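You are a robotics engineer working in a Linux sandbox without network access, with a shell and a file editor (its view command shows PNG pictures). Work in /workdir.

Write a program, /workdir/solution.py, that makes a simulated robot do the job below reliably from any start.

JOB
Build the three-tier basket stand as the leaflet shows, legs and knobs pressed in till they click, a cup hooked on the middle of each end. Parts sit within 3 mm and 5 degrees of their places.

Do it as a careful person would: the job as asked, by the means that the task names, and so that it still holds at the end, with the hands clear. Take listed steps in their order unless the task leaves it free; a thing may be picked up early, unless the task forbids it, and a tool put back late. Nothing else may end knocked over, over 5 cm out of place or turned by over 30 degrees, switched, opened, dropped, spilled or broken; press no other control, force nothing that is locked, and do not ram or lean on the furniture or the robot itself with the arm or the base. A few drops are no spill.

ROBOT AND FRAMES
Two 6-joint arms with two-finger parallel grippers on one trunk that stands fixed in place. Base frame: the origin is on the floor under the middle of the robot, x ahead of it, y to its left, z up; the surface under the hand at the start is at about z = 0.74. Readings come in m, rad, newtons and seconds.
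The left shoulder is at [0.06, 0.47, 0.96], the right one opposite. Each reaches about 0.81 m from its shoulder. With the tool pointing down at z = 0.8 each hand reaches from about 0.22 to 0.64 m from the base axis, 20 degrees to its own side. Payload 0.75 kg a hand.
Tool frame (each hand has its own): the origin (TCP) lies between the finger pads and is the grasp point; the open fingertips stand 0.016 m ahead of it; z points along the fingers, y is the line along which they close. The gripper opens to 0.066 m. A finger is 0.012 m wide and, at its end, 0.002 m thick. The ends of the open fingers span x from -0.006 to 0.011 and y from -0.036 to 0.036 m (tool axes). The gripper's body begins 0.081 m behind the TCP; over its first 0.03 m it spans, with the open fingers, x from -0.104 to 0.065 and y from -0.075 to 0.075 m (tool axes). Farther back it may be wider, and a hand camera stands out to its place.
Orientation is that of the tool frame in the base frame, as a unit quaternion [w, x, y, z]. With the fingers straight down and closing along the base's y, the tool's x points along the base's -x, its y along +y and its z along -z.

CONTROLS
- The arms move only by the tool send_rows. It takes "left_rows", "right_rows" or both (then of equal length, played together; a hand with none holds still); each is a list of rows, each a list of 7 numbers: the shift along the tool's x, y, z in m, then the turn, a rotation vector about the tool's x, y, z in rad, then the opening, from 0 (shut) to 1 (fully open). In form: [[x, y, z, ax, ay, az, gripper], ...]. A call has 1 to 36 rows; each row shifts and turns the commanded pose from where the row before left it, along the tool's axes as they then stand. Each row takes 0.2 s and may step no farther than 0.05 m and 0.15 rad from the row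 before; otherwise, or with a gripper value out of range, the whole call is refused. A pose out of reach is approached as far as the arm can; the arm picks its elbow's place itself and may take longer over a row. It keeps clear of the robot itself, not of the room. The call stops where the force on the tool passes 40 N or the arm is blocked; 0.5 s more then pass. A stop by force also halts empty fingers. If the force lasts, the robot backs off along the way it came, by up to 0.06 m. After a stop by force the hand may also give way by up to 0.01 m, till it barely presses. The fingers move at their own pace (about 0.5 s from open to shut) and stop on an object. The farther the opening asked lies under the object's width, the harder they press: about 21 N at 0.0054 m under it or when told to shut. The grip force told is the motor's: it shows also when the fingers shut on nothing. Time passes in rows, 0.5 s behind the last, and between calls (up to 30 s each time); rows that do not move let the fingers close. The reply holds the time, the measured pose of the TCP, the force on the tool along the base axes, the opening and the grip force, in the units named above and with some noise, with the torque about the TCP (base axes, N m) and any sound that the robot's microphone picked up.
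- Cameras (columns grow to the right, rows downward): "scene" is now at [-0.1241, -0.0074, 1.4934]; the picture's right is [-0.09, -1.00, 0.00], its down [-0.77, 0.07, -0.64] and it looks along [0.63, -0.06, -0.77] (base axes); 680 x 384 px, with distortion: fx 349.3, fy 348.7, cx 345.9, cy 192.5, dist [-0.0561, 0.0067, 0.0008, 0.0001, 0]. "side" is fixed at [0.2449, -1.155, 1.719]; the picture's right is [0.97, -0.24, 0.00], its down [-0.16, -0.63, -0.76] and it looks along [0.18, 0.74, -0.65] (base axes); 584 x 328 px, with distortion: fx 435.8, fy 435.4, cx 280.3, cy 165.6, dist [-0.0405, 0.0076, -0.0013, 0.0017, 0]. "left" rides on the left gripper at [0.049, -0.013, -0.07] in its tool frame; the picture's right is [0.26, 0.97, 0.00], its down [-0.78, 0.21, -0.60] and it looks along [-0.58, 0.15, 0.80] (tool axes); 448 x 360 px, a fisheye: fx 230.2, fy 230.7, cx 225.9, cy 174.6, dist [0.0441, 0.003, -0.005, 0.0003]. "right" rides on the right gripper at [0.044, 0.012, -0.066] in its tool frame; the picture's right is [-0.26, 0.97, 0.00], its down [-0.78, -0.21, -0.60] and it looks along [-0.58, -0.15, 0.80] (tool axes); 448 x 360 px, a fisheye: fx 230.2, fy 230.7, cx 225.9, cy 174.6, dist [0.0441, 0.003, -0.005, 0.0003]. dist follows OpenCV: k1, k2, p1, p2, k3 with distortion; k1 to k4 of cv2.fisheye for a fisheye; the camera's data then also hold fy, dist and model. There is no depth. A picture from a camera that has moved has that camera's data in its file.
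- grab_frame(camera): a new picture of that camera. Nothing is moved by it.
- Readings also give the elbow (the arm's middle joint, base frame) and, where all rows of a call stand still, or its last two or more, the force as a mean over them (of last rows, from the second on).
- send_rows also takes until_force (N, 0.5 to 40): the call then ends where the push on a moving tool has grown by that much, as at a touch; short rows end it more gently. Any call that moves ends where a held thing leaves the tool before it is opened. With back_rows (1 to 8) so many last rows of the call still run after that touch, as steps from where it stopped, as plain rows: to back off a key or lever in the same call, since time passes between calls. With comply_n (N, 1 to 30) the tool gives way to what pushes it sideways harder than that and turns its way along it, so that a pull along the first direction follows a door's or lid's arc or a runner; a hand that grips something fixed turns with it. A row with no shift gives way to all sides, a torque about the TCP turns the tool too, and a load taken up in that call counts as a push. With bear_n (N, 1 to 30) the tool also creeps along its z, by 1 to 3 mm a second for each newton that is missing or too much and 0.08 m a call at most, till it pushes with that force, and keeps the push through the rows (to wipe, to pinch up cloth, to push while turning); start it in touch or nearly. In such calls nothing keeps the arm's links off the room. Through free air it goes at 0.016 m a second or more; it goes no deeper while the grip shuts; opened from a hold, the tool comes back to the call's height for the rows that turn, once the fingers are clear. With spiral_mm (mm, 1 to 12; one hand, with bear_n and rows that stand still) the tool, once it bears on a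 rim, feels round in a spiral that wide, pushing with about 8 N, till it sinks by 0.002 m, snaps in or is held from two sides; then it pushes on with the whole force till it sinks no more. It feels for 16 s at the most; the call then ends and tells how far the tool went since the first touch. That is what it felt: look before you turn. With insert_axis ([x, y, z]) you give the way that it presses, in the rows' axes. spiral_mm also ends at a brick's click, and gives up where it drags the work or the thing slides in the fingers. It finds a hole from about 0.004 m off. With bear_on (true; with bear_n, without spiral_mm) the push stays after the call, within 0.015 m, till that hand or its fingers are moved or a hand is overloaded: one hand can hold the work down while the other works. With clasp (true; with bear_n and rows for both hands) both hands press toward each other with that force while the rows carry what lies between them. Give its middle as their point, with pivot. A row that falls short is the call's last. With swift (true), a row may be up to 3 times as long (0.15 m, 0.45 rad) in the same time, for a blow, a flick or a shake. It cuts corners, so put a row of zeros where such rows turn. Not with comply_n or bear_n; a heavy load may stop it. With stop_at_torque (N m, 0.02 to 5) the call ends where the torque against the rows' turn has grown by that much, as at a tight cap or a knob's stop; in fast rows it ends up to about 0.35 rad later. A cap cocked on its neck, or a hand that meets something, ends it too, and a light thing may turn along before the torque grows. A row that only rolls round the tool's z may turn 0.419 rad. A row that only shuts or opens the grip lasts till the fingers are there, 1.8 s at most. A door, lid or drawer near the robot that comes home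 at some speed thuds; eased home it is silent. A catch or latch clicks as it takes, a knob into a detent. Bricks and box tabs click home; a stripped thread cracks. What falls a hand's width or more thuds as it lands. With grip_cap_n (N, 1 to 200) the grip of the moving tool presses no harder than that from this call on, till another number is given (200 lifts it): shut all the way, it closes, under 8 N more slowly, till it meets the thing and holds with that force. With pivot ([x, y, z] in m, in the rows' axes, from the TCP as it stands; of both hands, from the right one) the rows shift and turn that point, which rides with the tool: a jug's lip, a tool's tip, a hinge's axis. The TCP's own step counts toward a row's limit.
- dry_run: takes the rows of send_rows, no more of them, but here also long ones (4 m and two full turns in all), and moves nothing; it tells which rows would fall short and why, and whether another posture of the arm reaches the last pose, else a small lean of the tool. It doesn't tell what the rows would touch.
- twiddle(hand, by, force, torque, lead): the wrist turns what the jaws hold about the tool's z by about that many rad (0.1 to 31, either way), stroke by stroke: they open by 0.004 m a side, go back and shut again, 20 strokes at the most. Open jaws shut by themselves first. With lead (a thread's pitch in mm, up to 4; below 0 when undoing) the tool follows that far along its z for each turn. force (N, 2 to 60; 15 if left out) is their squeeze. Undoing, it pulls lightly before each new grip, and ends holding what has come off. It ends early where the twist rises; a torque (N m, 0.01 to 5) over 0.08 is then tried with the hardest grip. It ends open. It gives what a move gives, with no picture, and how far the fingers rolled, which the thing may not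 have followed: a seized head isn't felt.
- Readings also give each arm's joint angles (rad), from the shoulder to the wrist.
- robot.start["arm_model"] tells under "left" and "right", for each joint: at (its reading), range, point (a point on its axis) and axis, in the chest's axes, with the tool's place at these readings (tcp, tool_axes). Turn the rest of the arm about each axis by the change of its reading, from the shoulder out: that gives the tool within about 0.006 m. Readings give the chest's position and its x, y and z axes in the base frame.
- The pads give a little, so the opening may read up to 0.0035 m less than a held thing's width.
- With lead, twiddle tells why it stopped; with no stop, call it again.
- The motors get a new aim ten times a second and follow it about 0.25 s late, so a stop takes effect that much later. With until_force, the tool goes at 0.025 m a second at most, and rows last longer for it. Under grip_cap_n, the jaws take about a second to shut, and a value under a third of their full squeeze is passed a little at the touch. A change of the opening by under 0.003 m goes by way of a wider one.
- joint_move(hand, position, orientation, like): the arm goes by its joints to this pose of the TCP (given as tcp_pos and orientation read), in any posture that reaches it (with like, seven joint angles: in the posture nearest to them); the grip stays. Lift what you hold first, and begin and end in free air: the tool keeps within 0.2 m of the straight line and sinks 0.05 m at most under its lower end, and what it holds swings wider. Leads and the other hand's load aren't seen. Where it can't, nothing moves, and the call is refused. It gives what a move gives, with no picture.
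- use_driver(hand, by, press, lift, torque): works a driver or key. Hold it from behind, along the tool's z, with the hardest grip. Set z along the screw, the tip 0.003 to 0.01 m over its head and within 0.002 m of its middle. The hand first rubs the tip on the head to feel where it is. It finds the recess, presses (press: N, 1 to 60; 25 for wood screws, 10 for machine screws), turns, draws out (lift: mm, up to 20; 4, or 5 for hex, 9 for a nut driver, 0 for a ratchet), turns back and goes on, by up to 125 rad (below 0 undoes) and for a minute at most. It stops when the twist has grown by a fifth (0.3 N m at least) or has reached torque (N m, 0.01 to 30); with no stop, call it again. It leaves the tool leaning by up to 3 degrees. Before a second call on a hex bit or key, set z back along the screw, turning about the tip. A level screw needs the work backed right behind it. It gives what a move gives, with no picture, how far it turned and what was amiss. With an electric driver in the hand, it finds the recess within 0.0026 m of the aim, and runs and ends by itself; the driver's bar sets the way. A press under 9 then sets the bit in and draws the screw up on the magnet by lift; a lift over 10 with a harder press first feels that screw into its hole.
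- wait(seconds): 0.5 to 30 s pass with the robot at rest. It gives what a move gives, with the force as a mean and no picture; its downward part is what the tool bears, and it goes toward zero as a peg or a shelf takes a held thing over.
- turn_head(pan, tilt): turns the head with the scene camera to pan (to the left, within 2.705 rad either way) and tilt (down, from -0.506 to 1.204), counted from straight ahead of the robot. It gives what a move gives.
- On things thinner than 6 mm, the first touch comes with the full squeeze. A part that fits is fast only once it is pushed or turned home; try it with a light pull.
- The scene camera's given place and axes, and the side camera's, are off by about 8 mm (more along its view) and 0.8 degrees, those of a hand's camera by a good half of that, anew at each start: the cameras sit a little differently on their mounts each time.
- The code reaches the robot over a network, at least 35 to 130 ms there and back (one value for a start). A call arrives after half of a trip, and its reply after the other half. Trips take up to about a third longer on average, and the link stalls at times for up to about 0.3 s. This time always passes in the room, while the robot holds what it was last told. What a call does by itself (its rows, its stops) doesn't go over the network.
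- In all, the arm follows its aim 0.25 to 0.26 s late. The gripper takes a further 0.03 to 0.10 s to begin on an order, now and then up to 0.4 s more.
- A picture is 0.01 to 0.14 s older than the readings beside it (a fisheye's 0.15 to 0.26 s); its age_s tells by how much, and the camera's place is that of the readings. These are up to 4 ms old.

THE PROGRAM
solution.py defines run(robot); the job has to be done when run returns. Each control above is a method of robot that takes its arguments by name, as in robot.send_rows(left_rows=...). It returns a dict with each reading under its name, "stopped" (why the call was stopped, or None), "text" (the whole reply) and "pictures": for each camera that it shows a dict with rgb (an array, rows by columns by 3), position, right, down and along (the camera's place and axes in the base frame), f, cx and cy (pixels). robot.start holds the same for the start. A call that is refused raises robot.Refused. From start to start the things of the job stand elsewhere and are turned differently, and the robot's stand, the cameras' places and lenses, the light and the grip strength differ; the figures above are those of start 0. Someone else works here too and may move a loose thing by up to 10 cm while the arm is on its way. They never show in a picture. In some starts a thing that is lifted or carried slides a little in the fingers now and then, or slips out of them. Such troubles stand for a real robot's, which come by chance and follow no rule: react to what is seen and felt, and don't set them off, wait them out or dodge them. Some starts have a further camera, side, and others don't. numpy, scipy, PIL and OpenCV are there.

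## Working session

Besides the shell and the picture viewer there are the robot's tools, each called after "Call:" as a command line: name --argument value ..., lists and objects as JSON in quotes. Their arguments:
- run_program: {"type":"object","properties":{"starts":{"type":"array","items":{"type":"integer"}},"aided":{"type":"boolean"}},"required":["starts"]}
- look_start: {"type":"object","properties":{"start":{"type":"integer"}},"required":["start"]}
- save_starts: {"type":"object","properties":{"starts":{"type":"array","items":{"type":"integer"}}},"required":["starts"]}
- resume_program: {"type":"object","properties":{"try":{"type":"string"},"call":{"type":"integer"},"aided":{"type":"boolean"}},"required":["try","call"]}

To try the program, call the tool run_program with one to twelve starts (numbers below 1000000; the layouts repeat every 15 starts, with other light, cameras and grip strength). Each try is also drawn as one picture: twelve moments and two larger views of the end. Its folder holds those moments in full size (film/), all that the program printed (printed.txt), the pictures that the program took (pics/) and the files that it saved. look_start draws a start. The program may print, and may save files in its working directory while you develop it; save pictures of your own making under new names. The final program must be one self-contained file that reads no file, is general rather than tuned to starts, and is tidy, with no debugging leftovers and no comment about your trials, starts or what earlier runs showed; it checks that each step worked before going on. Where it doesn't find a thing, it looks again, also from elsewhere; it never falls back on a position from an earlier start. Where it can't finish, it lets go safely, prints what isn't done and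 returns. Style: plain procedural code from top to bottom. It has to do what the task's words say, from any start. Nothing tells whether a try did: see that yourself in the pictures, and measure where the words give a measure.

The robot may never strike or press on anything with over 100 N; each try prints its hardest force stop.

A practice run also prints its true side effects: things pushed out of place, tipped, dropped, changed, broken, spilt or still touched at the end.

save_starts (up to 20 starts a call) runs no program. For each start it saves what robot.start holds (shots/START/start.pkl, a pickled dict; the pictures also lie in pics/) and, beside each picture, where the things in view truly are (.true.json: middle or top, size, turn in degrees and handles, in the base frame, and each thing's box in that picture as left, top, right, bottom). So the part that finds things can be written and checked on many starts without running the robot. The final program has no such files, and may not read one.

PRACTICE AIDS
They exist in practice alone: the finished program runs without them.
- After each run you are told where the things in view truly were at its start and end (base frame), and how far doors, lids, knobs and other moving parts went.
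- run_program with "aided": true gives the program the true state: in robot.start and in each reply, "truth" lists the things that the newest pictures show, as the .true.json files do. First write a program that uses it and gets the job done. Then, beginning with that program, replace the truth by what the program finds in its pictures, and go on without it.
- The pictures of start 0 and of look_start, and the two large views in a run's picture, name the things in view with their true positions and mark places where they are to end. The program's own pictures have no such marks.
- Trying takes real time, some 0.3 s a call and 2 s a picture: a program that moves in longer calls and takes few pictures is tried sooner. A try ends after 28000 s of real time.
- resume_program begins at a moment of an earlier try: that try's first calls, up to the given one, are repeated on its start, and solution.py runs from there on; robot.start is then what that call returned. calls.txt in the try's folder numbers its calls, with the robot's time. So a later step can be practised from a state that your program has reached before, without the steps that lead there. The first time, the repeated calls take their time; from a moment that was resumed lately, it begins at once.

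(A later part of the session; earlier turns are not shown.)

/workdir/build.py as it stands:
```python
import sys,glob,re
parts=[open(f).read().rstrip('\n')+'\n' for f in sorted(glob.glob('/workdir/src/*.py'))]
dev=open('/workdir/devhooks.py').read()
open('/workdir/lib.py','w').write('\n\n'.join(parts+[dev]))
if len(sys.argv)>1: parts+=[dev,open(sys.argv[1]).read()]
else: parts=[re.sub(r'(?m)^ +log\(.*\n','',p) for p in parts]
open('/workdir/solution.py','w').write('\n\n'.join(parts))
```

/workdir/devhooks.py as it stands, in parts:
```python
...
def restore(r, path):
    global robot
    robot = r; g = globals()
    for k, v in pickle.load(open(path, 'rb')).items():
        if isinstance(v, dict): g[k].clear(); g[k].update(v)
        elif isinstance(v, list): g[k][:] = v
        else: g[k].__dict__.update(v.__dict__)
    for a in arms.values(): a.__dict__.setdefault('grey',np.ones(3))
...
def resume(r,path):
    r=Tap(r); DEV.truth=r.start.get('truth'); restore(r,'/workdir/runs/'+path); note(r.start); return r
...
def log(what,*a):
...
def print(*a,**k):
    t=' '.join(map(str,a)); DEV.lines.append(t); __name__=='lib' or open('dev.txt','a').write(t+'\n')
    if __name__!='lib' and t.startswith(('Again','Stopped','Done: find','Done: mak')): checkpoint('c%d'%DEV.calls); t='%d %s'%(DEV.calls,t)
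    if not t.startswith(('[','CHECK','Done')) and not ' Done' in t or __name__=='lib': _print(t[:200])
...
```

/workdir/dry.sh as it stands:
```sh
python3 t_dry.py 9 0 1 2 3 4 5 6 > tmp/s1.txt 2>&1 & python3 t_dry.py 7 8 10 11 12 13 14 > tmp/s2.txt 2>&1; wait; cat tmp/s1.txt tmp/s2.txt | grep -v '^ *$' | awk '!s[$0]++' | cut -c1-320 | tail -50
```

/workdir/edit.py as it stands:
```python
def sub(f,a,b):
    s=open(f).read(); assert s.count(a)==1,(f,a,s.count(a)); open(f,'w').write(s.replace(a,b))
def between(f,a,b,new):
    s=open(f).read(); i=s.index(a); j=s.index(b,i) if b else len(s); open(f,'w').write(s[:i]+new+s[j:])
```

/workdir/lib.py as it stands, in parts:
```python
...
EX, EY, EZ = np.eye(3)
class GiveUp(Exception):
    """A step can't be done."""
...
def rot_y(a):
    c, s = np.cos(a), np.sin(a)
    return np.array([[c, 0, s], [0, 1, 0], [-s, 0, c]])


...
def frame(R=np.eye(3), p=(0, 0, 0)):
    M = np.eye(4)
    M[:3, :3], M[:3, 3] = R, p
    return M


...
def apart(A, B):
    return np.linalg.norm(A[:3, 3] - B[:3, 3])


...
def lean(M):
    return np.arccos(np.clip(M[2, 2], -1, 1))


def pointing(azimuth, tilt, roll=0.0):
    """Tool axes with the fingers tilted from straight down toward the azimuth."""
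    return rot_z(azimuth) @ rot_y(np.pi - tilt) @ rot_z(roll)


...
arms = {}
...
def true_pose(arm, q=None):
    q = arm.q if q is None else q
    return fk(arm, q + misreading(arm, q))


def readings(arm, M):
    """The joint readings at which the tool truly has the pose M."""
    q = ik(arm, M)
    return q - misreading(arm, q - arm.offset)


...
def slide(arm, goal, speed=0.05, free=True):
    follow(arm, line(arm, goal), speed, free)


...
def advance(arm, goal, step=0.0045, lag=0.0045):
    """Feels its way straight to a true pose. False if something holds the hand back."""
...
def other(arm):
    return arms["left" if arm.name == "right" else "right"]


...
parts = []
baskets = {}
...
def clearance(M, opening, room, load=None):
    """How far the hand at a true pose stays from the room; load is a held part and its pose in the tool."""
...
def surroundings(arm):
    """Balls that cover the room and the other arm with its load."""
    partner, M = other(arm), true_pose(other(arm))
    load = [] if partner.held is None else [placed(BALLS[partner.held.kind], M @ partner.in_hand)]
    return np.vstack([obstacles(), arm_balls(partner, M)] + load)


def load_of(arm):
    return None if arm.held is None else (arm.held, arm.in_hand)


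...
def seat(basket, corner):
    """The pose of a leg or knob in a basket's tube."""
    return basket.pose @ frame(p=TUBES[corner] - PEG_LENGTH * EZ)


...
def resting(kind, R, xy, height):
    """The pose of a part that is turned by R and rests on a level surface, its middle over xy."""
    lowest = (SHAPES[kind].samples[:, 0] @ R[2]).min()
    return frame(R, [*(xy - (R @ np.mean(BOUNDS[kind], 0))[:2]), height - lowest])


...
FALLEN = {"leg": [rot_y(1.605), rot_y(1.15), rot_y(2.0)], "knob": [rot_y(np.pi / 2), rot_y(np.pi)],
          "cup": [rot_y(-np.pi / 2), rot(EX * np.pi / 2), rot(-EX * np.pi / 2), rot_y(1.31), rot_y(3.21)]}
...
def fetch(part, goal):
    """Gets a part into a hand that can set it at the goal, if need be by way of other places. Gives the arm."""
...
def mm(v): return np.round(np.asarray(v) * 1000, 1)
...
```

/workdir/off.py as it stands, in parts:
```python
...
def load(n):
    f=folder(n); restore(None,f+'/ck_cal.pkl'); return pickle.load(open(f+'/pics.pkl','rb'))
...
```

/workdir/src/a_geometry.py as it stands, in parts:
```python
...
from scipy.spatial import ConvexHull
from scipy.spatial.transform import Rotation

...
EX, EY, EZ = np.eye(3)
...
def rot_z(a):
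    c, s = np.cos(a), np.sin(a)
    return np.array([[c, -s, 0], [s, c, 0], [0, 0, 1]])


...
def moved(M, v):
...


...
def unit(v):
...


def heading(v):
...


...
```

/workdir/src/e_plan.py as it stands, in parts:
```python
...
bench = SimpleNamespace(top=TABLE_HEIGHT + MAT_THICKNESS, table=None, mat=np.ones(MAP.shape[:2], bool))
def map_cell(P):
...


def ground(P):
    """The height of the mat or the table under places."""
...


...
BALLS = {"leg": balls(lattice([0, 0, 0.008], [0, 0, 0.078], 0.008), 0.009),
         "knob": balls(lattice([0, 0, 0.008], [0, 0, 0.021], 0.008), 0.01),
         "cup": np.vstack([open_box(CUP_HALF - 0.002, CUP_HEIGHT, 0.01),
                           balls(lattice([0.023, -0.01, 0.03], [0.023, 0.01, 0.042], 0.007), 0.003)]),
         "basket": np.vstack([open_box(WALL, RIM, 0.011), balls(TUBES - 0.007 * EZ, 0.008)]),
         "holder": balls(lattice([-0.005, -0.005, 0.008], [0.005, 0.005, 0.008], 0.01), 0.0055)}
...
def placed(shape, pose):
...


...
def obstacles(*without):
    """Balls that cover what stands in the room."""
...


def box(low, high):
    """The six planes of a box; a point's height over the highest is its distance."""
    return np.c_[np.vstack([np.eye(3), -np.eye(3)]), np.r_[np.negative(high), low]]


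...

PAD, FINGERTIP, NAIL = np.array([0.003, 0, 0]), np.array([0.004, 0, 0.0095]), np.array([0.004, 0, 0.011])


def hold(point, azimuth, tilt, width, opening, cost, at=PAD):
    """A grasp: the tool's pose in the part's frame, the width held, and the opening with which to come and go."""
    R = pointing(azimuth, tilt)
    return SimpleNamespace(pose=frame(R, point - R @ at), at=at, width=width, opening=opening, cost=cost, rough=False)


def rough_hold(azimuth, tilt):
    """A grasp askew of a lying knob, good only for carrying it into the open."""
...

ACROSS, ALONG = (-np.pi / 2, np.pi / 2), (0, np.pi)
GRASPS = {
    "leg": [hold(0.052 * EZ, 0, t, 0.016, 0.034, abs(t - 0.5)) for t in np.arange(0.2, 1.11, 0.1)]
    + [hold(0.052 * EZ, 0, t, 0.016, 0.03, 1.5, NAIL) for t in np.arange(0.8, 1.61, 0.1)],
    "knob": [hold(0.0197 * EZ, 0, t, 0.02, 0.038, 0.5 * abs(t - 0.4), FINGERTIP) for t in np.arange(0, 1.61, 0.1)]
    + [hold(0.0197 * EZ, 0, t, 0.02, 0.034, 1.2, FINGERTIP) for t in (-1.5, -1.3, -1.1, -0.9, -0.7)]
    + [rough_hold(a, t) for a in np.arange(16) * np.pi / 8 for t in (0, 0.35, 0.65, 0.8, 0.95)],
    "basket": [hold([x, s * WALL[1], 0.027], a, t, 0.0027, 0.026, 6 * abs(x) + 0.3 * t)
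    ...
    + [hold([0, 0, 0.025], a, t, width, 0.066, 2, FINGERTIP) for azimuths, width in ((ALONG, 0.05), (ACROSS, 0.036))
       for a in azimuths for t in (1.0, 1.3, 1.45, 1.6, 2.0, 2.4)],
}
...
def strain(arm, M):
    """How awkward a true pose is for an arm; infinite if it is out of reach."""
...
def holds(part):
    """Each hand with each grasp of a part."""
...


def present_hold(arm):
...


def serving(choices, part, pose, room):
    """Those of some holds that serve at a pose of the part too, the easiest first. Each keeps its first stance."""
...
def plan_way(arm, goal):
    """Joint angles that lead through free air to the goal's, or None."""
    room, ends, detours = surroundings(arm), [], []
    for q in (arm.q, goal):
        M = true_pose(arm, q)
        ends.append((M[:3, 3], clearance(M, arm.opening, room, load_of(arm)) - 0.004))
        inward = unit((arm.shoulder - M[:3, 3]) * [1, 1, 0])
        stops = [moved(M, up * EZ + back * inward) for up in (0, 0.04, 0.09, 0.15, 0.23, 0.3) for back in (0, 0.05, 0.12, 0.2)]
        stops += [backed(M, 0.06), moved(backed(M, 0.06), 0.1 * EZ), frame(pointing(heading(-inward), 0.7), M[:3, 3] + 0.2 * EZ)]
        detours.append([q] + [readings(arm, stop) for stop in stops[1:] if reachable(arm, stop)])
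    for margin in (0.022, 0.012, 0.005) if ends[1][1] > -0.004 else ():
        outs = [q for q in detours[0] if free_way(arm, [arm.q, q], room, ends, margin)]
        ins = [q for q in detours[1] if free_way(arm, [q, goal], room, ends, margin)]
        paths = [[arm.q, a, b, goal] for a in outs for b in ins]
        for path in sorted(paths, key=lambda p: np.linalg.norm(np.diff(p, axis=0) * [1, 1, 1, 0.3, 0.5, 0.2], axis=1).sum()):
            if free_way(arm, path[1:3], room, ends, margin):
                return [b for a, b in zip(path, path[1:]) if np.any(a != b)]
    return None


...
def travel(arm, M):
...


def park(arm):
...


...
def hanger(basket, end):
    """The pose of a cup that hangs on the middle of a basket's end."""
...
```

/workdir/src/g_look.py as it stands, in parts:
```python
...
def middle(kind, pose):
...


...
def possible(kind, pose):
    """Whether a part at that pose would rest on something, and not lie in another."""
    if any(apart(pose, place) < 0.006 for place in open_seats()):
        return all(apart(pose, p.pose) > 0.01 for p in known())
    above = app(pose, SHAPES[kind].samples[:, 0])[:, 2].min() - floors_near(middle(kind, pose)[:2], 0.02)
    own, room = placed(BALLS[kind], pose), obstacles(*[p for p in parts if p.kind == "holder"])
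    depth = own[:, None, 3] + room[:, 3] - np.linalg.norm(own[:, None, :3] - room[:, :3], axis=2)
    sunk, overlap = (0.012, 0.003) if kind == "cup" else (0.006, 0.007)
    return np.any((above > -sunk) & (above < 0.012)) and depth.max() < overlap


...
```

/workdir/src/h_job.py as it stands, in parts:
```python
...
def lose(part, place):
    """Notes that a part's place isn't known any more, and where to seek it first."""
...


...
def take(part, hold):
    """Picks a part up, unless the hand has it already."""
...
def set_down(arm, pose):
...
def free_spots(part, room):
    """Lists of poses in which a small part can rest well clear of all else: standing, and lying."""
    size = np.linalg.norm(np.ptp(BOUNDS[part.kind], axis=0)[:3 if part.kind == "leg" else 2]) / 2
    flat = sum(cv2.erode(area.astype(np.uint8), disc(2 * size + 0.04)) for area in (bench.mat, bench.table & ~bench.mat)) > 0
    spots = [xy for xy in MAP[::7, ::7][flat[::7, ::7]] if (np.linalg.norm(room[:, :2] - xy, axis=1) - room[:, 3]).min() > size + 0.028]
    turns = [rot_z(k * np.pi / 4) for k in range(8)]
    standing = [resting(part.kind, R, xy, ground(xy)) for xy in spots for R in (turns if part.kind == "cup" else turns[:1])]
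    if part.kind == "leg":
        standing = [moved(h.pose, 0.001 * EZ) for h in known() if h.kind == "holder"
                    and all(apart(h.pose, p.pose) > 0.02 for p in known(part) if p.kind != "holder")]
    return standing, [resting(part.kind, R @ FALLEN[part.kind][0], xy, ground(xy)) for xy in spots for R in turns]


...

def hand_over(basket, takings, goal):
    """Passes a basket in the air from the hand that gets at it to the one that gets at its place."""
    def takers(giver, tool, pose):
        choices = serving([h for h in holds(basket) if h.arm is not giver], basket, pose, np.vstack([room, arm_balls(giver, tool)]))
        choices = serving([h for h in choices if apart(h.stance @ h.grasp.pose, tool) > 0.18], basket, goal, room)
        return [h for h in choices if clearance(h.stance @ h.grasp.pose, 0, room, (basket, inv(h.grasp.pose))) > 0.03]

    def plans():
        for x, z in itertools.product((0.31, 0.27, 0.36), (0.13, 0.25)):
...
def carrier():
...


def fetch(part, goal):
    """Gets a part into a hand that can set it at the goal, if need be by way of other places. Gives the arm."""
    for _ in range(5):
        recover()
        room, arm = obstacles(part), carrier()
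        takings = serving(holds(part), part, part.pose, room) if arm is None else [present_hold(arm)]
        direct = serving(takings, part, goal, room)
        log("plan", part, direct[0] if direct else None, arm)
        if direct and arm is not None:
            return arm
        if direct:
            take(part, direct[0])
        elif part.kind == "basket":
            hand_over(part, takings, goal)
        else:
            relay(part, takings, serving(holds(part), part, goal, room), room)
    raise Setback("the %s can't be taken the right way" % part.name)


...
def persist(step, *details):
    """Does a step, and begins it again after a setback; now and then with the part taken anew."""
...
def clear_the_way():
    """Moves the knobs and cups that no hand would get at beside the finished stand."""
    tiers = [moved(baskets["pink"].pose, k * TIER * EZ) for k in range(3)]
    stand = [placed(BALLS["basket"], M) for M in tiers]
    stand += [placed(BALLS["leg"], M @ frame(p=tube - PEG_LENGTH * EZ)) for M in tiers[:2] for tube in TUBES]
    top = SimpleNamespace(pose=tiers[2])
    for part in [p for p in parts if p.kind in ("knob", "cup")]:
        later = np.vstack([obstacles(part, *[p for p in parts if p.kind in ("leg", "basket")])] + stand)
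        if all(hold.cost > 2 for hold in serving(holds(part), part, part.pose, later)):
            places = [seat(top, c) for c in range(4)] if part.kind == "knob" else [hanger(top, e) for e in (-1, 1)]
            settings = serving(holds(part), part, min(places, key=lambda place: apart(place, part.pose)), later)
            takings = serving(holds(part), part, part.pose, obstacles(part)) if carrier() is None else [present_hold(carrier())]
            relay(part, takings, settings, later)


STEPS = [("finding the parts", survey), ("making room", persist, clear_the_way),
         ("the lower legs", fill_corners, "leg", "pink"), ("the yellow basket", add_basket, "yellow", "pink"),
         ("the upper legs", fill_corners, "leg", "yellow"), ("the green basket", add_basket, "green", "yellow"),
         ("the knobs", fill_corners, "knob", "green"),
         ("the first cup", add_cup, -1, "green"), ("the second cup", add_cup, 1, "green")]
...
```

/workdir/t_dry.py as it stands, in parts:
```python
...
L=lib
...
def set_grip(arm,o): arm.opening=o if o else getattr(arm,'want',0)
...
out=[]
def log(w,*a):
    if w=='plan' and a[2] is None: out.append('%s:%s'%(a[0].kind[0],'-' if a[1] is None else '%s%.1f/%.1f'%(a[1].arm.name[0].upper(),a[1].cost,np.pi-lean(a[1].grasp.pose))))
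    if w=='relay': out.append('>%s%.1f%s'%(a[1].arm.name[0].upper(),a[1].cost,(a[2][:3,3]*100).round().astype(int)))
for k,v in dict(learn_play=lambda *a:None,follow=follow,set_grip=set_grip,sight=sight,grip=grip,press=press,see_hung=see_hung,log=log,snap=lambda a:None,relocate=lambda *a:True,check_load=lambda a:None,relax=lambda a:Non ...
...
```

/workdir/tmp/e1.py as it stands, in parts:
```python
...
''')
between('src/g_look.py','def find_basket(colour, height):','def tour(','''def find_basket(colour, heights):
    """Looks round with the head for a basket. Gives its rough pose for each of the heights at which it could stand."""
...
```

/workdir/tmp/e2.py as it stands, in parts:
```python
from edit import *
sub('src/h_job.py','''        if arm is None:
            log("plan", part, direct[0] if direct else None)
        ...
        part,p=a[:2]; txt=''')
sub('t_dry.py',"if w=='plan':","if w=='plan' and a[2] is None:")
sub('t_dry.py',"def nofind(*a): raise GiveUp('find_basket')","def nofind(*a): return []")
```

View /workdir/tmp/top.png

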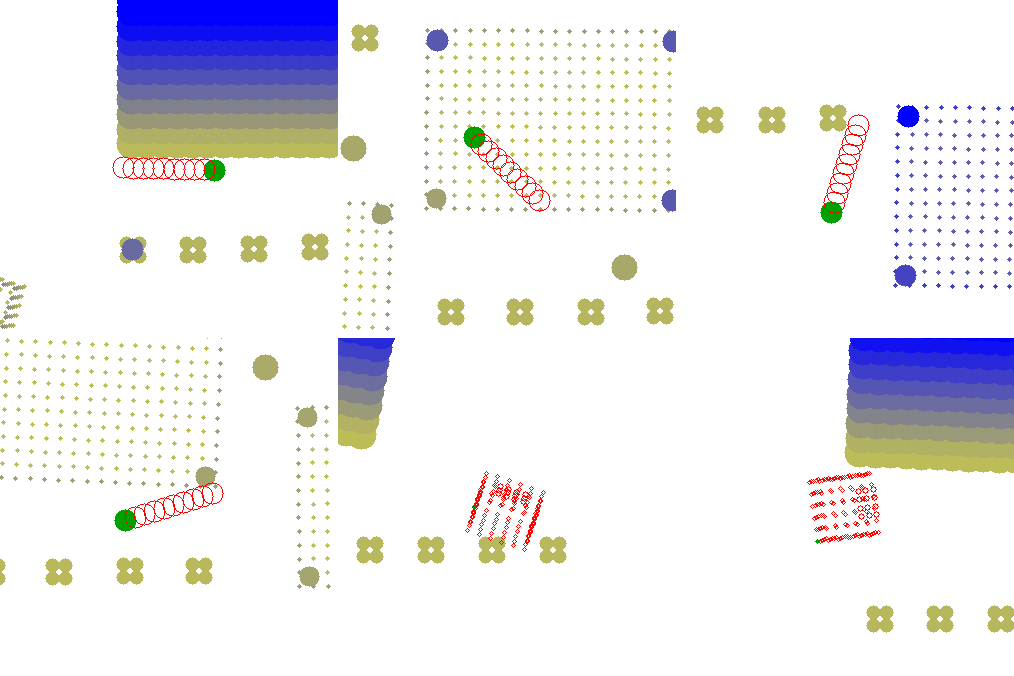

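```bash
cd /workdir; cat > tmp/e3.py <<'EOF'
from edit import *
between('src/e_plan.py','def hold(point,','ACROSS, ALONG =','''def hold(point, azimuth, tilt, width, opening, cost, at=PAD, rough=False):
    """A grasp: the tool's pose in the part's frame, the width held, and the opening with which to come and go.

    A rough one is good only for carrying a fallen part into the open.
    """
    R = pointing(azimuth, tilt)
    return SimpleNamespace(pose=frame(R, point - R @ at), at=at, width=width, opening=opening, cost=cost, rough=rough)


def askew_hold(azimuth, tilt):
    """A rough grasp of a lying knob from any side."""
    askew = abs(np.sin(azimuth))
    grasp = hold(np.array([0.0197 - 0.0047 * askew ** 3, 0, 0.001]), azimuth, tilt, 0.02 + 0.01 * askew, 0.032 + 0.012 * askew,
                 1 + 0.5 * abs(np.sin(2 * azimuth)), NAIL, True)
    grasp.pose = frame(rot_y(-np.pi / 2)) @ grasp.pose
    return grasp


''')
sub('src/e_plan.py','rough_hold(a, t)','askew_hold(a, t)')
sub('src/e_plan.py','''for t in np.arange(0.8, 1.61, 0.1)],
''','''for t in np.arange(0.8, 1.61, 0.1)]
    + [hold(z * EZ, 0, s * t, 0.02, 0.026, 2 + 20 * abs(z - 0.043), NAIL, True)
       for z in (0.006, 0.024, 0.043, 0.064, 0.079) for s in (-1, 1) for t in np.linspace(0.6, 2.54, 9)],
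''')
sub('src/e_plan.py','''for t in (1.0, 1.3, 1.45, 1.6, 2.0, 2.4)],''','''for t in (-2.7, -2.3, -1.9, -1.5, -1.1, 1.0, 1.3, 1.45, 1.6, 2.0, 2.4, 2.75, 3.1)],''')
between('src/h_job.py','''    return standing, [resting(part.kind, R @ FALLEN''','def hand_over(','''    sides = FALLEN[part.kind][:3 if part.kind == "cup" else 1]
    return standing, [resting(part.kind, R @ side, xy, ground(xy)) for xy in spots for R in turns for side in sides]


def stop_over(part, takings, settings, later):
    """One of the takings, and a place to which it brings a part so that one of the settings can take it on. Or None."""
    def remoteness(pose):
        reach = [min(np.linalg.norm(pose[:2, 3] - h.arm.shoulder[:2]) for h in (some[0], some[-1])) for some in (takings, settings)]
        return max(*reach, 0.5) + 0.2 * apart(pose, part.pose)

    room = obstacles(part)
    for spots in free_spots(part, np.vstack([room, later])) if takings and settings else ():
        plans = []
        for pose in sorted(spots, key=remoteness)[:240]:
            first = serving(takings, part, pose, room)
            second = first and serving(settings, part, pose, later)
            if second:
                plans.append((first[0].cost + second[0].cost, first[0], pose))
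            if len(plans) == 12:
                break
        if plans:
            return min(plans, key=lambda plan: plan[0])[1:]
    return None


def takings_of(part, squeeze=0.0):
    """The holds by which a part can be picked up, if the fingers may brush its neighbours by so much."""
    if carrier() is not None:
        return [present_hold(carrier())]
    return serving(holds(part), part, part.pose, obstacles(part) - [0, 0, 0, squeeze])


def relay(part, settings, later):
    """Moves a small part to a place from which one of the settings can take it on, or at least to a better one."""
    for squeeze in (0, 0.003, 0.006):
        takings = takings_of(part, squeeze)
        for wanted in (settings, [h for h in holds(part) if h.cost < 1], holds(part)):
            plan = stop_over(part, takings, wanted, later)
            if plan is not None:
                log("relay", part, *plan)
                take(part, plan[0])
                return set_down(plan[0].arm, plan[1])
    raise GiveUp("no hand can bring the %s to its place" % part.name)


''')
sub('src/h_job.py','''        room, arm = obstacles(part), carrier()
        takings = serving(holds(part), part, part.pose, room) if arm is None else [present_hold(arm)]
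''','''        room, arm, takings = obstacles(part), carrier(), takings_of(part)
''')
sub('src/h_job.py','relay(part, takings, serving(holds(part), part, goal, room), room)','relay(part, serving(holds(part), part, goal, room), room)')
sub('src/h_job.py','''            takings = serving(holds(part), part, part.pose, obstacles(part)) if carrier() is None else [present_hold(carrier())]
            relay(part, takings, settings, later)''','''            relay(part, settings, later)''')
EOF
PYTHONPATH=. python3 tmp/e3.py; python3 build.py; python3 t_fall.py | cut -c1-200
```

```text
040_start41 leg [626.7 149.3 754. ] R [[20, -1, -98], [-98, 3, -20], [3, 100, 0]] gap -2 pink [ 503.  -108.3  751.1] takings 0 settings 26
    FAIL no hand can bring the leg to its place l:- 1s
040_start47 leg [472.5 -72.  764.2] R [[-18, 23, -96], [70, -65, -28], [-69, -72, -4]] gap -4 pink [ 509.9 -108.9  750.3] takings 6 settings 32
    ok l:- >R4.4[ 48 -55  75] l:R3.7/1.1 3s
040_start48 leg [528.   76.6 758.6] R [[-1, 7, -100], [30, 95, 6], [95, -30, -3]] gap 1 pink [505.7 -61.9 748.9] takings 2 settings 36
    ok l:- >L6.9[42 15 76] l:L3.3/1.5 3s
040_start50 leg [406.6 -61.4 756.4] R [[-2, 2, -100], [96, 29, -1], [29, -96, -2]] gap -4 pink [494.9  -1.2 747.3] takings 19 settings 29
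    ok l:- >L5.0[50 41 75] l:L3.9/1.0 4s
040_start43 cup [ 549.7 -308.6  772.5] R [[84, -29, -47], [-32, -95, 2], [-45, 13, -88]] gap 1 pink [462.8 -72.1 748.5] takings 8 settings 24
    ok c:- >R4.3[ 41 -33  77] c:R1.3/0.7 2s
040_start44 cup [650.3 204.6 759.7] R [[7, -22, -97], [99, 14, 4], [13, -97, 23]] gap 2 pink [ 507.7 -103.4  749.7] takings 2 settings 15
    FAIL no hand can bring the cup to its place c:- 6s
```

```bash
cd /workdir; (time python3 t_mc.py knob 1 100 > tmp/m1.txt 2>&1) 2>&1 | grep real & (time python3 t_mc.py cup 1 60 1 > tmp/m2.txt 2>&1; python3 t_mc.py leg 1 60 > tmp/m3.txt 2>&1 ) 2>&1 | grep real; wait; cut -c1-170 tmp/m1.txt tmp/m2.txt tmp/m3.txt
```

```text
real	1m53.977s
real	7m0.757s
23 [ 283. -252.] yaw 2.6 gap 8 FAIL the right hand finds no f takings 9 k:- >R2.2[ 32 -33  76] 7s
23 [ 348. -221.] yaw 0.1 gap 10 FAIL no hand can bring the kno takings 0 k:- 3s
23 [ 356. -204.] yaw -2.9 gap 8 FAIL no hand can bring the kno takings 0 k:- 3s
23 [ 351. -224.] yaw 2.2 gap 14 FAIL the right hand finds no f takings 0 k:- >R5.5[ 41 -30  76] 5s
25 [364.  40.] yaw -0.7 gap 14 FAIL the right hand finds no f takings 50 k:- >R2.9[ 34 -25  76] 7s
failed 5 of 100
15 [714. 358.] yaw 1.9 gap 194 FAIL no hand can bring the cup takings 0 c:- 0s
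25 [ 755. -381.] yaw -1.3 gap 5 FAIL no hand can bring the cup takings 0 c:- 0s
15 [721. 233.] yaw -1.9 gap 117 FAIL no hand can bring the cup takings 0 c:- 0s
24 [499.  -1.] yaw 0.4 gap 41 FAIL no hand can bring the cup takings 0 c:- 0s
25 [ 727. -383.] yaw 2.9 gap 5 FAIL no hand can bring the cup takings 0 c:- 0s
25 [ 769. -423.] yaw 1.4 gap 47 FAIL no hand can bring the cup takings 0 c:- 0s
failed 6 of 60
18 [ 614. -355.] yaw -2.0 gap 7 FAIL no hand can bring the leg takings 0 l:- 1s
19 [588.  94.] yaw -1.5 gap 2 FAIL no hand can bring the leg takings 0 l:- 1s
19 [553.  48.] yaw -2.1 gap 5 FAIL no hand can bring the leg takings 0 l:- 1s
15 [616.  89.] yaw 1.9 gap 3 FAIL no hand can bring the leg takings 0 l:- 1s
18 [643. 141.] yaw 1.2 gap 30 FAIL no hand can bring the leg takings 0 l:- 1s
20 [624. 294.] yaw -0.3 gap 11 FAIL no hand can bring the leg takings 0 l:- 1s
25 [ 628. -400.] yaw 1.5 gap 36 FAIL no hand can bring the leg takings 0 l:- 1s
20 [ 630. -254.] yaw 1.0 gap 4 FAIL no hand can bring the leg takings 0 l:- 1s
25 [629. 168.] yaw 2.7 gap 10 FAIL no hand can bring the leg takings 0 l:- 1s
failed 9 of 60
```

```bash
cd /workdir; cat > t8.py <<'EOF'
from t_dry import *
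import traceback
bad=pickle.load(open('tmp/bad_knob1.pkl','rb'))
_pw=L.plan_way
def pw(arm,goal):
    r=_pw(arm,goal)
    if r is None:
        room=surroundings(arm)
        for q in(arm.q,goal):
            M=true_pose(arm,q); print('  end',mm(M[:3,3]),'tilt %.1f'%(np.pi-lean(M)),'clear %.1f'%(1000*clearance(M,arm.opening,room,load_of(arm))),'q',(q*10).round(),'held',arm.held and arm.held.kind)
    return r
L.plan_way=pw
for s,pose,i in bad:
    restore(None,'runs/032_start%d/ck_basket3.pkl'%s); out.clear()
    for a in arms.values(): a.held=None; a.q=readings(a,frame(pointing(a.side*0.3,0),[0.33,-a.side*0.45,1.05]))
    part=parts[i]; old=part.pose; part.pose=pose; b=baskets['green']
    goal=min([seat(b,c) for c in range(4)],key=lambda g:apart(g,old))
    try: fetch(part,goal); print('ok')
    except (GiveUp,Setback) as e: print(s,mm(pose[:3,3]),mm(b.pose[:3,3]),e,[f.name for f in traceback.extract_tb(e.__traceback__)][1:],out)
EOF
python3 t8.py
```

```text
  end [ 275.3 -247.5  799.9] tilt 0.0 clear 4.6 q [  8.   2.  23.  -0.   7. -18.] held knob
  end [ 334.2 -347.2  799.9] tilt 0.0 clear 15.7 q [ 4.  2. 23. -0.  7. 11.] held knob
23 [ 295.3 -260.3  759.9] [ 452.6 -160.4  940.6] the right hand finds no free way ['fetch', 'relay', 'set_down', 'travel'] ['k:-', '>R2.2[ 32 -33  76]']
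23 [ 332.6 -223.1  759.9] [ 452.6 -160.4  940.6] no hand can bring the knob to its place ['fetch', 'relay'] ['k:-']
23 [ 370.3 -200.4  759.9] [ 452.6 -160.4  940.6] no hand can bring the knob to its place ['fetch', 'relay'] ['k:-']
  end [ 345.8 -219.   799.9] tilt 0.7 clear -1.5 q [ 11.   4.  22. -11.   8.  20.] held knob
  end [ 415.6 -326.6  799.4] tilt 0.8 clear 2.1 q [  1.   7.  16.   6.  15. -26.] held knob
23 [ 359.4 -236.   759.9] [ 452.6 -160.4  940.6] the right hand finds no free way ['fetch', 'relay', 'set_down', 'travel'] ['k:-', '>R5.5[ 41 -30  76]']
  end [ 330. -450. 1050.] tilt 0.0 clear 86.0 q [ 1. -3. 19. -0. 16. -2.] held None
  end [351.8  26.9 819.3] tilt 0.3 clear 3.3 q [11.  7. 13. -1.  8.  3.] held None
25 [352.5  49.9 759.7] [ 505.9 -103.2  940.8] the right hand finds no free way ['fetch', 'relay', 'take', 'grip', 'grip', 'travel'] ['k:-', '>R2.9[ 34 -25  76]']
```

```bash
cd /workdir; cat > tmp/e4.py <<'EOF'
from edit import *
sub('src/e_plan.py','''    for margin in (0.022, 0.012, 0.005) if ends[1][1] > -0.004 else ():
''','''    narrowest = np.clip(min(ends[0][1], ends[1][1]) + 0.003, -0.002, 0.003)
    for margin in (0.022, 0.012, 0.005, narrowest) if ends[1][1] > -0.006 else ():
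''')
sub('src/e_plan.py','''def box(low, high):
''','''def spacing(some, others):
    """The least gap between two sets of balls; below zero where they overlap."""
    return (cdist(some[:, :3], others[:, :3]) - some[:, 3:] - others[:, 3]).min()


def box(low, high):
''')
sub('src/a_geometry.py','''from scipy.spatial.transform''','''from scipy.spatial.distance import cdist
from scipy.spatial.transform''')
sub('src/g_look.py','''    own, room = placed(BALLS[kind], pose), obstacles(*[p for p in parts if p.kind == "holder"])
    depth = own[:, None, 3] + room[:, 3] - np.linalg.norm(own[:, None, :3] - room[:, :3], axis=2)
''','''    depth = -spacing(placed(BALLS[kind], pose), obstacles(*[p for p in parts if p.kind == "holder"]))
''')
sub('src/g_look.py','and depth.max() < overlap','and depth < overlap')
sub('src/h_job.py','''def relay(part, settings, later):
''','''def drags(part):
    """Each hand and pose with which shut fingertips can draw a part to where it can be gripped, and the way to go."""
    room, own = obstacles(part), placed(BALLS[part.kind], part.pose)
    least, top = min(0, spacing(own, room)) - 0.002, np.r_[middle(part.kind, part.pose)[:2], (own[:, 2] + own[:, 3]).max()]
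    for length, k in itertools.product((0.03, 0.06, 0.12, 0.2), range(24)):
        way = length * rot_z(k * np.pi / 12) @ EX
        swept = [own + np.r_[share * way, 0] for share in np.linspace(0.1, 1, 10)]
        if not all(spacing(P, room) > least and ground(P).max() <= ground(own).max() for P in swept) or not bench.table[map_cell(top + way)]:
            continue
        if serving(holds(part), part, moved(part.pose, 0.7 * way), room):
            for arm, turn, tilt in itertools.product(arms.values(), (0, -0.5, 0.5, -1, 1), (0.15, 0.45, 0.75, 1.0)):
                R = pointing(heading(top - arm.shoulder) + turn, tilt)
                M = frame(R, top - 0.003 * unit(way) - R @ NAIL_END)
                passed = [moved(M, share * way + up * EZ) for share in (0, 0.5, 1) for up in (-0.005, 0.025)]
                if all(strain(arm, W) < 1.5 and clearance(W, 0, room) > 0 for W in passed):
                    yield arm, M, way


def drag(part, arm, start, way):
    """Sets the shut fingertips on a part and draws it along."""
    park(other(arm))
    set_grip(arm, 0)
    travel(arm, moved(start, 0.025 * EZ))
    slide(arm, moved(start, 0.006 * EZ))
    advance(arm, moved(start, -0.008 * EZ), 0.003, 0.003)
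    lose(part, moved(part.pose, way))
    advance(arm, moved(true_pose(arm), way - 0.002 * EZ), 0.01, 0.01)
    slide(arm, moved(true_pose(arm), 0.04 * EZ))


def relay(part, settings, later):
''')
sub('src/h_job.py','''                return set_down(plan[0].arm, plan[1])
''','''                return set_down(plan[0].arm, plan[1])
    for plan in drags(part) if carrier() is None else ():
        log("drag", plan[0].name, plan[1][:3, 3], plan[2])
        return drag(part, *plan)
''')
sub('src/e_plan.py','''PAD, FINGERTIP, NAIL = np.array([0.003, 0, 0]), np.array([0.004, 0, 0.0095]), np.array([0.004, 0, 0.011])''',
'''PAD, FINGERTIP, NAIL, NAIL_END = np.array([[0.003, 0, 0], [0.004, 0, 0.0095], [0.004, 0, 0.011], [0.007, 0, 0.0135]])''')
sub('t_dry.py',"    if w=='relay':","    if w=='drag': out.append('drag %s %s'%(a[0],mm(a[2]).round()))\n    if w=='relay':")
EOF
PYTHONPATH=. python3 tmp/e4.py; python3 build.py; python3 t_fall.py | cut -c1-200 | grep -v "^040"; python3 t8.py | cut -c1-150
cat > t_bad.py <<'EOF'
from t_dry import *
kind=sys.argv[1]
for s,pose,i in pickle.load(open('tmp/bad_%s%s.pkl'%(kind,sys.argv[2]),'rb')):
    restore(None,'runs/032_start%d/ck_%s.pkl'%(s,{'knob':'basket3','cup':'knob4','leg':'basket2'}[kind])); out.clear()
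    for a in arms.values(): a.held=None; a.q=readings(a,frame(pointing(a.side*0.3,0),[0.33,-a.side*0.45,1.05]))
    part=parts[i]; old=part.pose; part.pose=pose; b=baskets['yellow' if kind=='leg' else 'green']; t=time.time()
    goal=min([hanger(b,e) for e in(-1,1)] if kind=='cup' else [seat(b,c) for c in range(4)],key=lambda g:apart(g,old))
    try: fetch(part,goal); e='ok'
    except (GiveUp,Setback) as x: e=x
    print(s,mm(middle(kind,pose)).round(),e,' '.join(out),'%.0fs'%(time.time()-t),flush=True)
EOF
python3 t_bad.py leg 1 > tmp/m1.txt & python3 t_bad.py cup 1; wait; cat tmp/m1.txt
```

```text
    FAIL no hand can bring the leg to its place l:- 2s
    ok l:- >R4.4[ 48 -55  75] l:R3.7/1.1 4s
    ok l:- >L6.9[42 15 76] l:L3.3/1.5 3s
    ok l:- >L5.0[50 41 75] l:L3.9/1.0 4s
    ok c:- >R4.3[ 41 -33  77] c:R1.3/0.7 3s
    FAIL the cup can't be taken the right way c:- drag left [ 8. 29.  0.] c:- drag left [ 0. 30.  0.] c:- drag left [ 8. 29.  0.] c:- drag left [ 0. 30.  0.] c:- drag left [ 0. 30.  0.] 32s
ok
23 [ 332.6 -223.1  759.9] [ 452.6 -160.4  940.6] no hand can bring the knob to its place ['fetch', 'relay'] ['k:-']
23 [ 370.3 -200.4  759.9] [ 452.6 -160.4  940.6] no hand can bring the knob to its place ['fetch', 'relay'] ['k:-']
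ok
ok
15 [714. 358. 763.] ok c:- drag left [-29.   8.   0.] c:L3.0/0.7 1s
25 [ 755. -381.  762.] no hand can bring the cup to its place c:- 2s
15 [721. 233. 756.] ok c:- drag left [-141.  141.    0.] c:L0.9/0.8 4s
24 [499.  -1. 773.] ok c:- drag left [30. 52.  0.] c:- >L3.6[42 14 77] c:- >L1.3[43 10 75] c:R1.3/0.6 9s
25 [ 727. -383.  766.] ok c:- drag right [-29.  -8.   0.] c:- >R2.1[ 50 -40  75] c:R0.6/0.2 5s
25 [ 769. -423.  766.] no hand can bring the cup to its place c:- 2s
18 [ 614. -355.  749.] no hand can bring the leg to its place l:- 10s
19 [588.  94. 750.] no hand can bring the leg to its place l:- 3s
19 [553.  48. 758.] no hand can bring the leg to its place l:- 4s
15 [616.  89. 756.] no hand can bring the leg to its place l:- 6s
18 [643. 141. 749.] no hand can bring the leg to its place l:- 5s
20 [624. 294. 747.] ok l:- drag left [30.  0.  0.] l:- >L5.9[48 30 76] l:L3.4/1.4 4s
25 [ 628. -400.  750.] ok l:- drag right [30.  0.  0.] l:- >R5.0[ 52 -53  75] l:R3.2/1.5 5s
20 [ 630. -254.  747.] no hand can bring the leg to its place l:- 7s
25 [629. 168. 750.] ok l:- drag left [21. 21.  0.] l:- >L7.0[36 15 76] l:L3.6/1.3 4s
```

```bash
cd /workdir; cat > tmp/e5.py <<'EOF'
from edit import *
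sub('src/h_job.py','''FALLEN[part.kind][:3 if part.kind == "cup" else 1]''','''FALLEN[part.kind][:4 if part.kind == "cup" else 1]''')
EOF
PYTHONPATH=. python3 tmp/e5.py; python3 build.py; python3 t_fall.py | cut -c1-200 | grep -v "^040" | tail -2; bash dry.sh | cut -c1-200
cat > exp16.py <<'EOF'
def test(r):
    C={39:(408,5),41:(277,4),47:(185,2),48:(339,4),50:(218,2),43:(648,8),44:(648,8)}
    def when(s,c): return float([l for l in open('/workdir/runs/040_start%d/calls.txt'%s) if l.split()[0]==str(c)][0].split()[1])
    s=min(C,key=lambda s:abs(when(s,C[s][0])-r.start['t']))
    r=resume(r,'040_start%d/ck_c%d.pkl'%(s,C[s][0]))
    step=STEPS[C[s][1]]; print('resumed',s,step[0])
    if step[1] is fill_corners: persist(fill_corner,step[2],baskets[step[3]])
    else: step[1](*step[2:])
    print('finished')
EOF
for s in 39 41 47 48 50 43 44; do grep -h "Stopped" runs/040_start$s/dev.txt | cut -c1-150; done
```

```text
    ok c:- >R4.1[ 45 -35  77] c:R2.0/0.7 3s
    ok c:- >L4.7[52 33 76] c:L0.8/0.8 2s
9 31s l:R0.6/0.2 l:R1.7/0.8 l:R0.3/0.4 l:L3.2/0.9 b:- >L0.4[31  0 88] l:R0.3/0.4 l:- >L2.3[41 -8 75] l:R0.6/0.7 l:R0.2/0.4 l:L0.8/0.7 b:R0.3/0.0 k:R2.1/0.8 k:R1.5/0.8 k:R0.7/0.4 k:R1.7/0.8 c:R1.6/0.7 
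0 32s >R1.2[35  8 75] l:R0.5/0.2 l:R1.5/0.7 l:R0.3/0.3 l:L1.2/0.4 b:L2.1/0.6 l:L0.8/0.7 l:R0.2/0.5 l:L0.1/0.5 l:R0.2/0.4 b:R0.3/0.0 k:R1.4/0.8 k:L1.3/0.8 k:R0.6/0.4 k:R0.5/0.4 c:R0.6/0.0 c:- >L0.7[54 
1 30s l:R0.4/0.4 l:R1.5/0.8 l:R0.5/0.2 l:L1.3/0.3 b:R1.0/0.4 l:L0.9/0.7 l:R0.2/0.5 l:L0.1/0.5 l:R0.2/0.4 b:R0.4/0.0 k:L1.9/0.8 k:R1.8/0.6 k:R1.3/0.4 k:R2.0/0.5 c:- >L0.7[54 34 74] c:L1.1/0.8 c:R0.6/0.
2 27s l:R0.5/0.2 l:R1.7/0.8 l:R0.3/0.3 l:L1.6/0.4 b:R0.6/0.4 l:R0.2/0.5 l:L0.9/0.8 l:R0.2/0.4 l:L0.1/0.5 b:R0.3/0.0 k:L1.4/0.9 k:R1.7/0.8 k:R1.3/0.8 k:R1.0/0.0 c:L1.8/0.8 c:R1.5/0.4
3 33s >R1.8[ 35 -19  75] l:R0.4/0.5 l:L1.6/0.7 l:R0.5/0.2 l:L0.7/0.3 b:L0.9/0.4 l:L0.5/0.6 l:R0.3/0.4 l:L0.2/0.5 l:R0.2/0.4 b:R0.3/0.2 k:L1.4/0.7 k:R0.8/0.4 k:L1.2/0.4 k:R0.5/0.4 c:- >L0.8[56 39 74] c
4 30s l:R0.4/0.3 l:R0.3/0.5 l:R0.5/0.2 l:L1.2/0.4 b:R0.5/0.4 l:L1.1/0.8 l:R0.3/0.5 l:L0.2/0.5 l:R0.3/0.3 b:R0.2/0.0 k:L1.3/0.8 k:R0.5/0.2 k:R0.6/0.2 k:R1.4/0.7 c:- >L0.4[52 29 74] c:L1.1/0.8 c:R0.6/0.
5 29s l:R0.8/0.3 l:L0.8/0.5 l:R0.3/0.4 l:L0.5/0.2 b:L0.7/0.0 l:L0.2/0.5 l:R0.2/0.5 l:L0.2/0.4 l:R0.2/0.4 b:R0.6/0.4 k:L1.2/0.8 k:R1.2/0.8 k:L0.7/0.4 k:R0.7/0.4 c:- >L0.9[56 43 74] c:L0.5/0.4 c:R0.9/0.
6 27s l:R0.4/0.4 l:L1.0/0.3 l:R0.4/0.2 l:L0.5/0.2 b:L0.6/0.4 l:L0.3/0.5 l:R0.3/0.5 l:L0.2/0.4 l:R0.3/0.4 b:R0.4/0.0 k:R0.6/0.3 k:L0.8/0.5 k:R0.6/0.0 k:L1.6/0.9 c:R0.6/0.0 c:L0.7/0.4
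7 29s l:R0.6/0.5 l:L0.9/0.5 l:R0.5/0.2 l:L0.5/0.2 b:L0.5/0.4 l:R0.2/0.5 l:L0.5/0.5 l:R0.2/0.4 l:L0.2/0.4 b:R0.6/0.4 k:L1.6/0.8 k:R2.6/0.7 k:L0.7/0.4 k:R0.6/0.4 c:L0.8/0.4 c:R0.7/0.2
8 28s l:R0.4/0.3 l:R0.3/0.5 l:R0.5/0.2 l:L1.4/0.4 b:R1.0/0.4 l:L1.2/0.8 l:R0.3/0.5 l:L0.2/0.5 l:R0.3/0.3 b:R0.2/0.0 k:L1.5/0.8 k:R2.0/0.7 k:R1.6/0.8 k:R0.7/0.1 c:L1.2/0.8 c:R0.5/0.0
10 33s l:R0.4/0.4 l:R1.7/0.8 l:R0.5/0.2 l:L1.4/0.3 b:L1.3/0.6 l:L1.1/0.7 l:R0.3/0.5 l:L0.1/0.5 l:R0.2/0.4 b:R0.3/0.0 k:L1.3/0.8 k:R1.2/0.8 k:R0.6/0.5 k:R0.9/0.1 c:- >L0.2[46 21 75] c:L1.1/0.8 c:- >R1.
11 28s l:R0.5/0.2 l:R1.5/0.8 l:R0.3/0.3 l:L1.4/0.3 b:R0.9/0.4 l:R0.2/0.5 l:L1.3/0.8 l:R0.2/0.4 l:L0.2/0.5 b:R0.3/0.2 k:L1.3/0.8 k:R0.5/0.3 k:R0.7/0.4 k:R0.6/0.3 c:L1.9/0.7 c:R0.7/0.0
12 28s l:R0.4/0.4 l:R1.5/0.8 l:R0.5/0.2 l:L1.2/0.3 b:R0.9/0.4 l:L0.9/0.7 l:R0.3/0.5 l:L0.1/0.5 l:R0.2/0.4 b:R0.3/0.0 k:R2.7/0.9 k:R1.3/0.8 k:R1.3/0.8 k:R1.2/0.6 c:L1.1/0.8 c:R0.9/0.2
13 29s l:R0.4/0.4 l:L0.8/0.3 l:R0.4/0.2 l:L0.5/0.2 b:L0.6/0.4 l:L0.5/0.4 l:R0.3/0.5 l:L0.2/0.4 l:R0.3/0.4 b:R0.3/0.2 k:L1.3/0.8 k:R0.9/0.3 k:R0.7/0.4 k:R0.8/0.2 c:L1.5/0.6 c:R1.6/0.2
14 33s >R0.8[ 56 -55  74] l:R0.4/0.4 l:R1.5/0.8 l:R0.5/0.2 l:L1.3/0.4 b:L1.2/0.6 l:L0.9/0.7 l:R0.3/0.5 l:L0.1/0.5 l:R0.2/0.4 b:R0.3/0.0 k:R0.6/0.3 k:L1.3/0.8 k:R0.7/0.0 k:R0.6/0.4 c:R0.6/0.4 c:L1.9/0.
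Stopped, since the green basket isn't to be seen. Not done: the green basket, the knobs, the first cup, the second cup.
Stopped, since no hand can bring the leg to its place. Not done: the upper legs, the green basket, the knobs, the first cup, the second cup.
Stopped, since no hand can bring the leg to its place. Not done: the lower legs, the yellow basket, the upper legs, the green basket, the knobs, the f
Stopped, since no hand can bring the leg to its place. Not done: the upper legs, the green basket, the knobs, the first cup, the second cup.
Stopped, since no hand can bring the leg to its place. Not done: the lower legs, the yellow basket, the upper legs, the green basket, the knobs, the f
Stopped, since no hand can bring the cup to its place. Not done: the second cup.
Stopped, since no hand can bring the cup to its place. Not done: the first cup, the second cup.
```

```bash
cd /workdir; sed -i 's/44:(648,8)/44:(648,7)/' exp16.py; python3 build.py exp16.py
```

```text
(no output)
```

Call:
resume_program --try "040_start47" --call 185 --aided true

```text
start 47: the program ran to its end; ended at 484 s after 66 calls; force stops 0; side effects: none; picture: runs/041_start47/film.png
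truly, at the start (base frame, m): yellow tier basket middle [0.373, 0.116, 0.766], turned 88.0 degrees; green tier basket middle [0.391, -0.454, 0.766], turned -175.0 degrees; hook-on cup middle [0.366, -0.257, 0.771], turned -36.0 degrees; hook-on cup middle [0.522, 0.359, 0.762], turned 54.0 degrees; push-in leg middle [0.565, 0.035, 0.793], turned -90.0 degrees; push-in leg middle [0.565, 0.082, 0.793], turned -90.0 degrees; push-in leg middle [0.565, 0.129, 0.793], turned -90.0 degrees; push-in leg middle [0.565, 0.176, 0.793], turned -90.0 degrees; push-in leg middle [0.565, -0.255, 0.793], turned -90.0 degrees; push-in leg middle [0.565, -0.302, 0.793], turned -90.0 degrees; push-in leg middle [0.565, -0.349, 0.793], turned -90.0 degrees; push-in leg middle [0.565, -0.396, 0.793], turned -90.0 degrees; corner knob middle [0.304, -0.229, 0.755], turned 17.0 degrees; corner knob middle [0.604, -0.243, 0.764], turned 10.0 degrees; corner knob middle [0.389, -0.163, 0.764], turned -36.0 degrees; corner knob middle [0.481, 0.044, 0.764], turned -155.0 degrees
truly, at the end (base frame, m): yellow tier basket middle [0.373, 0.116, 0.766], turned 88.0 degrees; green tier basket middle [0.391, -0.454, 0.766], turned -175.0 degrees; hook-on cup middle [0.366, -0.257, 0.771], turned -36.0 degrees; hook-on cup middle [0.522, 0.359, 0.762], turned 54.0 degrees; push-in leg middle [0.563, -0.02, 0.815], turned -121.0 degrees; push-in leg middle [0.565, 0.082, 0.793], turned -90.0 degrees; push-in leg middle [0.565, 0.129, 0.793], turned -90.0 degrees; push-in leg middle [0.565, 0.176, 0.793], turned -90.0 degrees; push-in leg middle [0.442, -0.019, 0.815], turned -44.0 degrees; push-in leg middle [0.561, -0.201, 0.815], turned -13.0 degrees; push-in leg middle [0.44, -0.2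, 0.815], turned -10.0 degrees; push-in leg middle [0.565, -0.396, 0.793], turned -90.0 degrees; corner knob middle [0.304, -0.229, 0.755], turned 17.0 degrees; corner knob middle [0.604, -0.243, 0.764], turned 10.0 degrees; corner knob middle [0.389, -0.163, 0.764], turned -36.0 degrees; corner knob middle [0.481, 0.044, 0.764], turned -155.0 degrees
resumed 47 the lower legs
finished
end call 66 t 484.2 cpu 19 MB 159
```

Call:
resume_program --try "040_start39" --call 408 --aided true

```text
start 39: the program ran to its end; ended at 801 s after 44 calls; force stops 0; side effects: none; picture: runs/042_start39/film.png
truly, at the start (base frame, m): yellow tier basket middle [0.469, 0.213, 0.766], turned 104.0 degrees; green tier basket middle [0.449, -0.404, 0.766], turned -124.0 degrees; hook-on cup middle [0.639, -0.572, 0.765], turned 105.0 degrees; hook-on cup middle [0.483, 0.038, 0.771], turned 110.0 degrees; push-in leg middle [0.615, -0.015, 0.793], turned -90.0 degrees; push-in leg middle [0.615, 0.032, 0.793], turned -90.0 degrees; push-in leg middle [0.615, 0.079, 0.793], turned -90.0 degrees; push-in leg middle [0.615, 0.126, 0.793], turned -90.0 degrees; push-in leg middle [0.615, -0.305, 0.793], turned -90.0 degrees; push-in leg middle [0.615, -0.352, 0.793], turned -90.0 degrees; push-in leg middle [0.615, -0.399, 0.793], turned -90.0 degrees; push-in leg middle [0.615, -0.446, 0.793], turned -90.0 degrees; corner knob middle [0.448, -0.156, 0.764], turned 0.0 degrees; corner knob middle [0.369, -0.01, 0.764], turned 167.0 degrees; corner knob middle [0.35, 0.056, 0.755], turned 147.0 degrees; corner knob middle [0.454, -0.064, 0.764], turned -144.0 degrees
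truly, at the end (base frame, m): yellow tier basket middle [0.554, -0.156, 0.862], turned 91.0 degrees; green tier basket middle [0.554, -0.156, 0.957], turned -89.0 degrees; hook-on cup middle [0.638, -0.567, 0.762], turned 103.0 degrees; hook-on cup middle [0.483, 0.038, 0.771], turned 110.0 degrees; push-in leg middle [0.612, -0.065, 0.815], turned -70.0 degrees; push-in leg middle [0.491, -0.068, 0.815], turned -159.0 degrees; push-in leg middle [0.491, -0.067, 0.91], turned -100.0 degrees; push-in leg middle [0.612, -0.064, 0.91], turned -67.0 degrees; push-in leg middle [0.617, -0.246, 0.815], turned -15.0 degrees; push-in leg middle [0.496, -0.249, 0.815], turned -127.0 degrees; push-in leg middle [0.617, -0.245, 0.91], turned -31.0 degrees; push-in leg middle [0.496, -0.248, 0.91], turned -59.0 degrees; corner knob middle [0.448, -0.156, 0.764], turned 0.0 degrees; corner knob middle [0.369, -0.01, 0.764], turned 167.0 degrees; corner knob middle [0.35, 0.056, 0.755], turned 147.0 degrees; corner knob middle [0.454, -0.064, 0.764], turned -144.0 degrees
resumed 39 the green basket
finished
end call 44 t 800.9 cpu 7 MB 157
```

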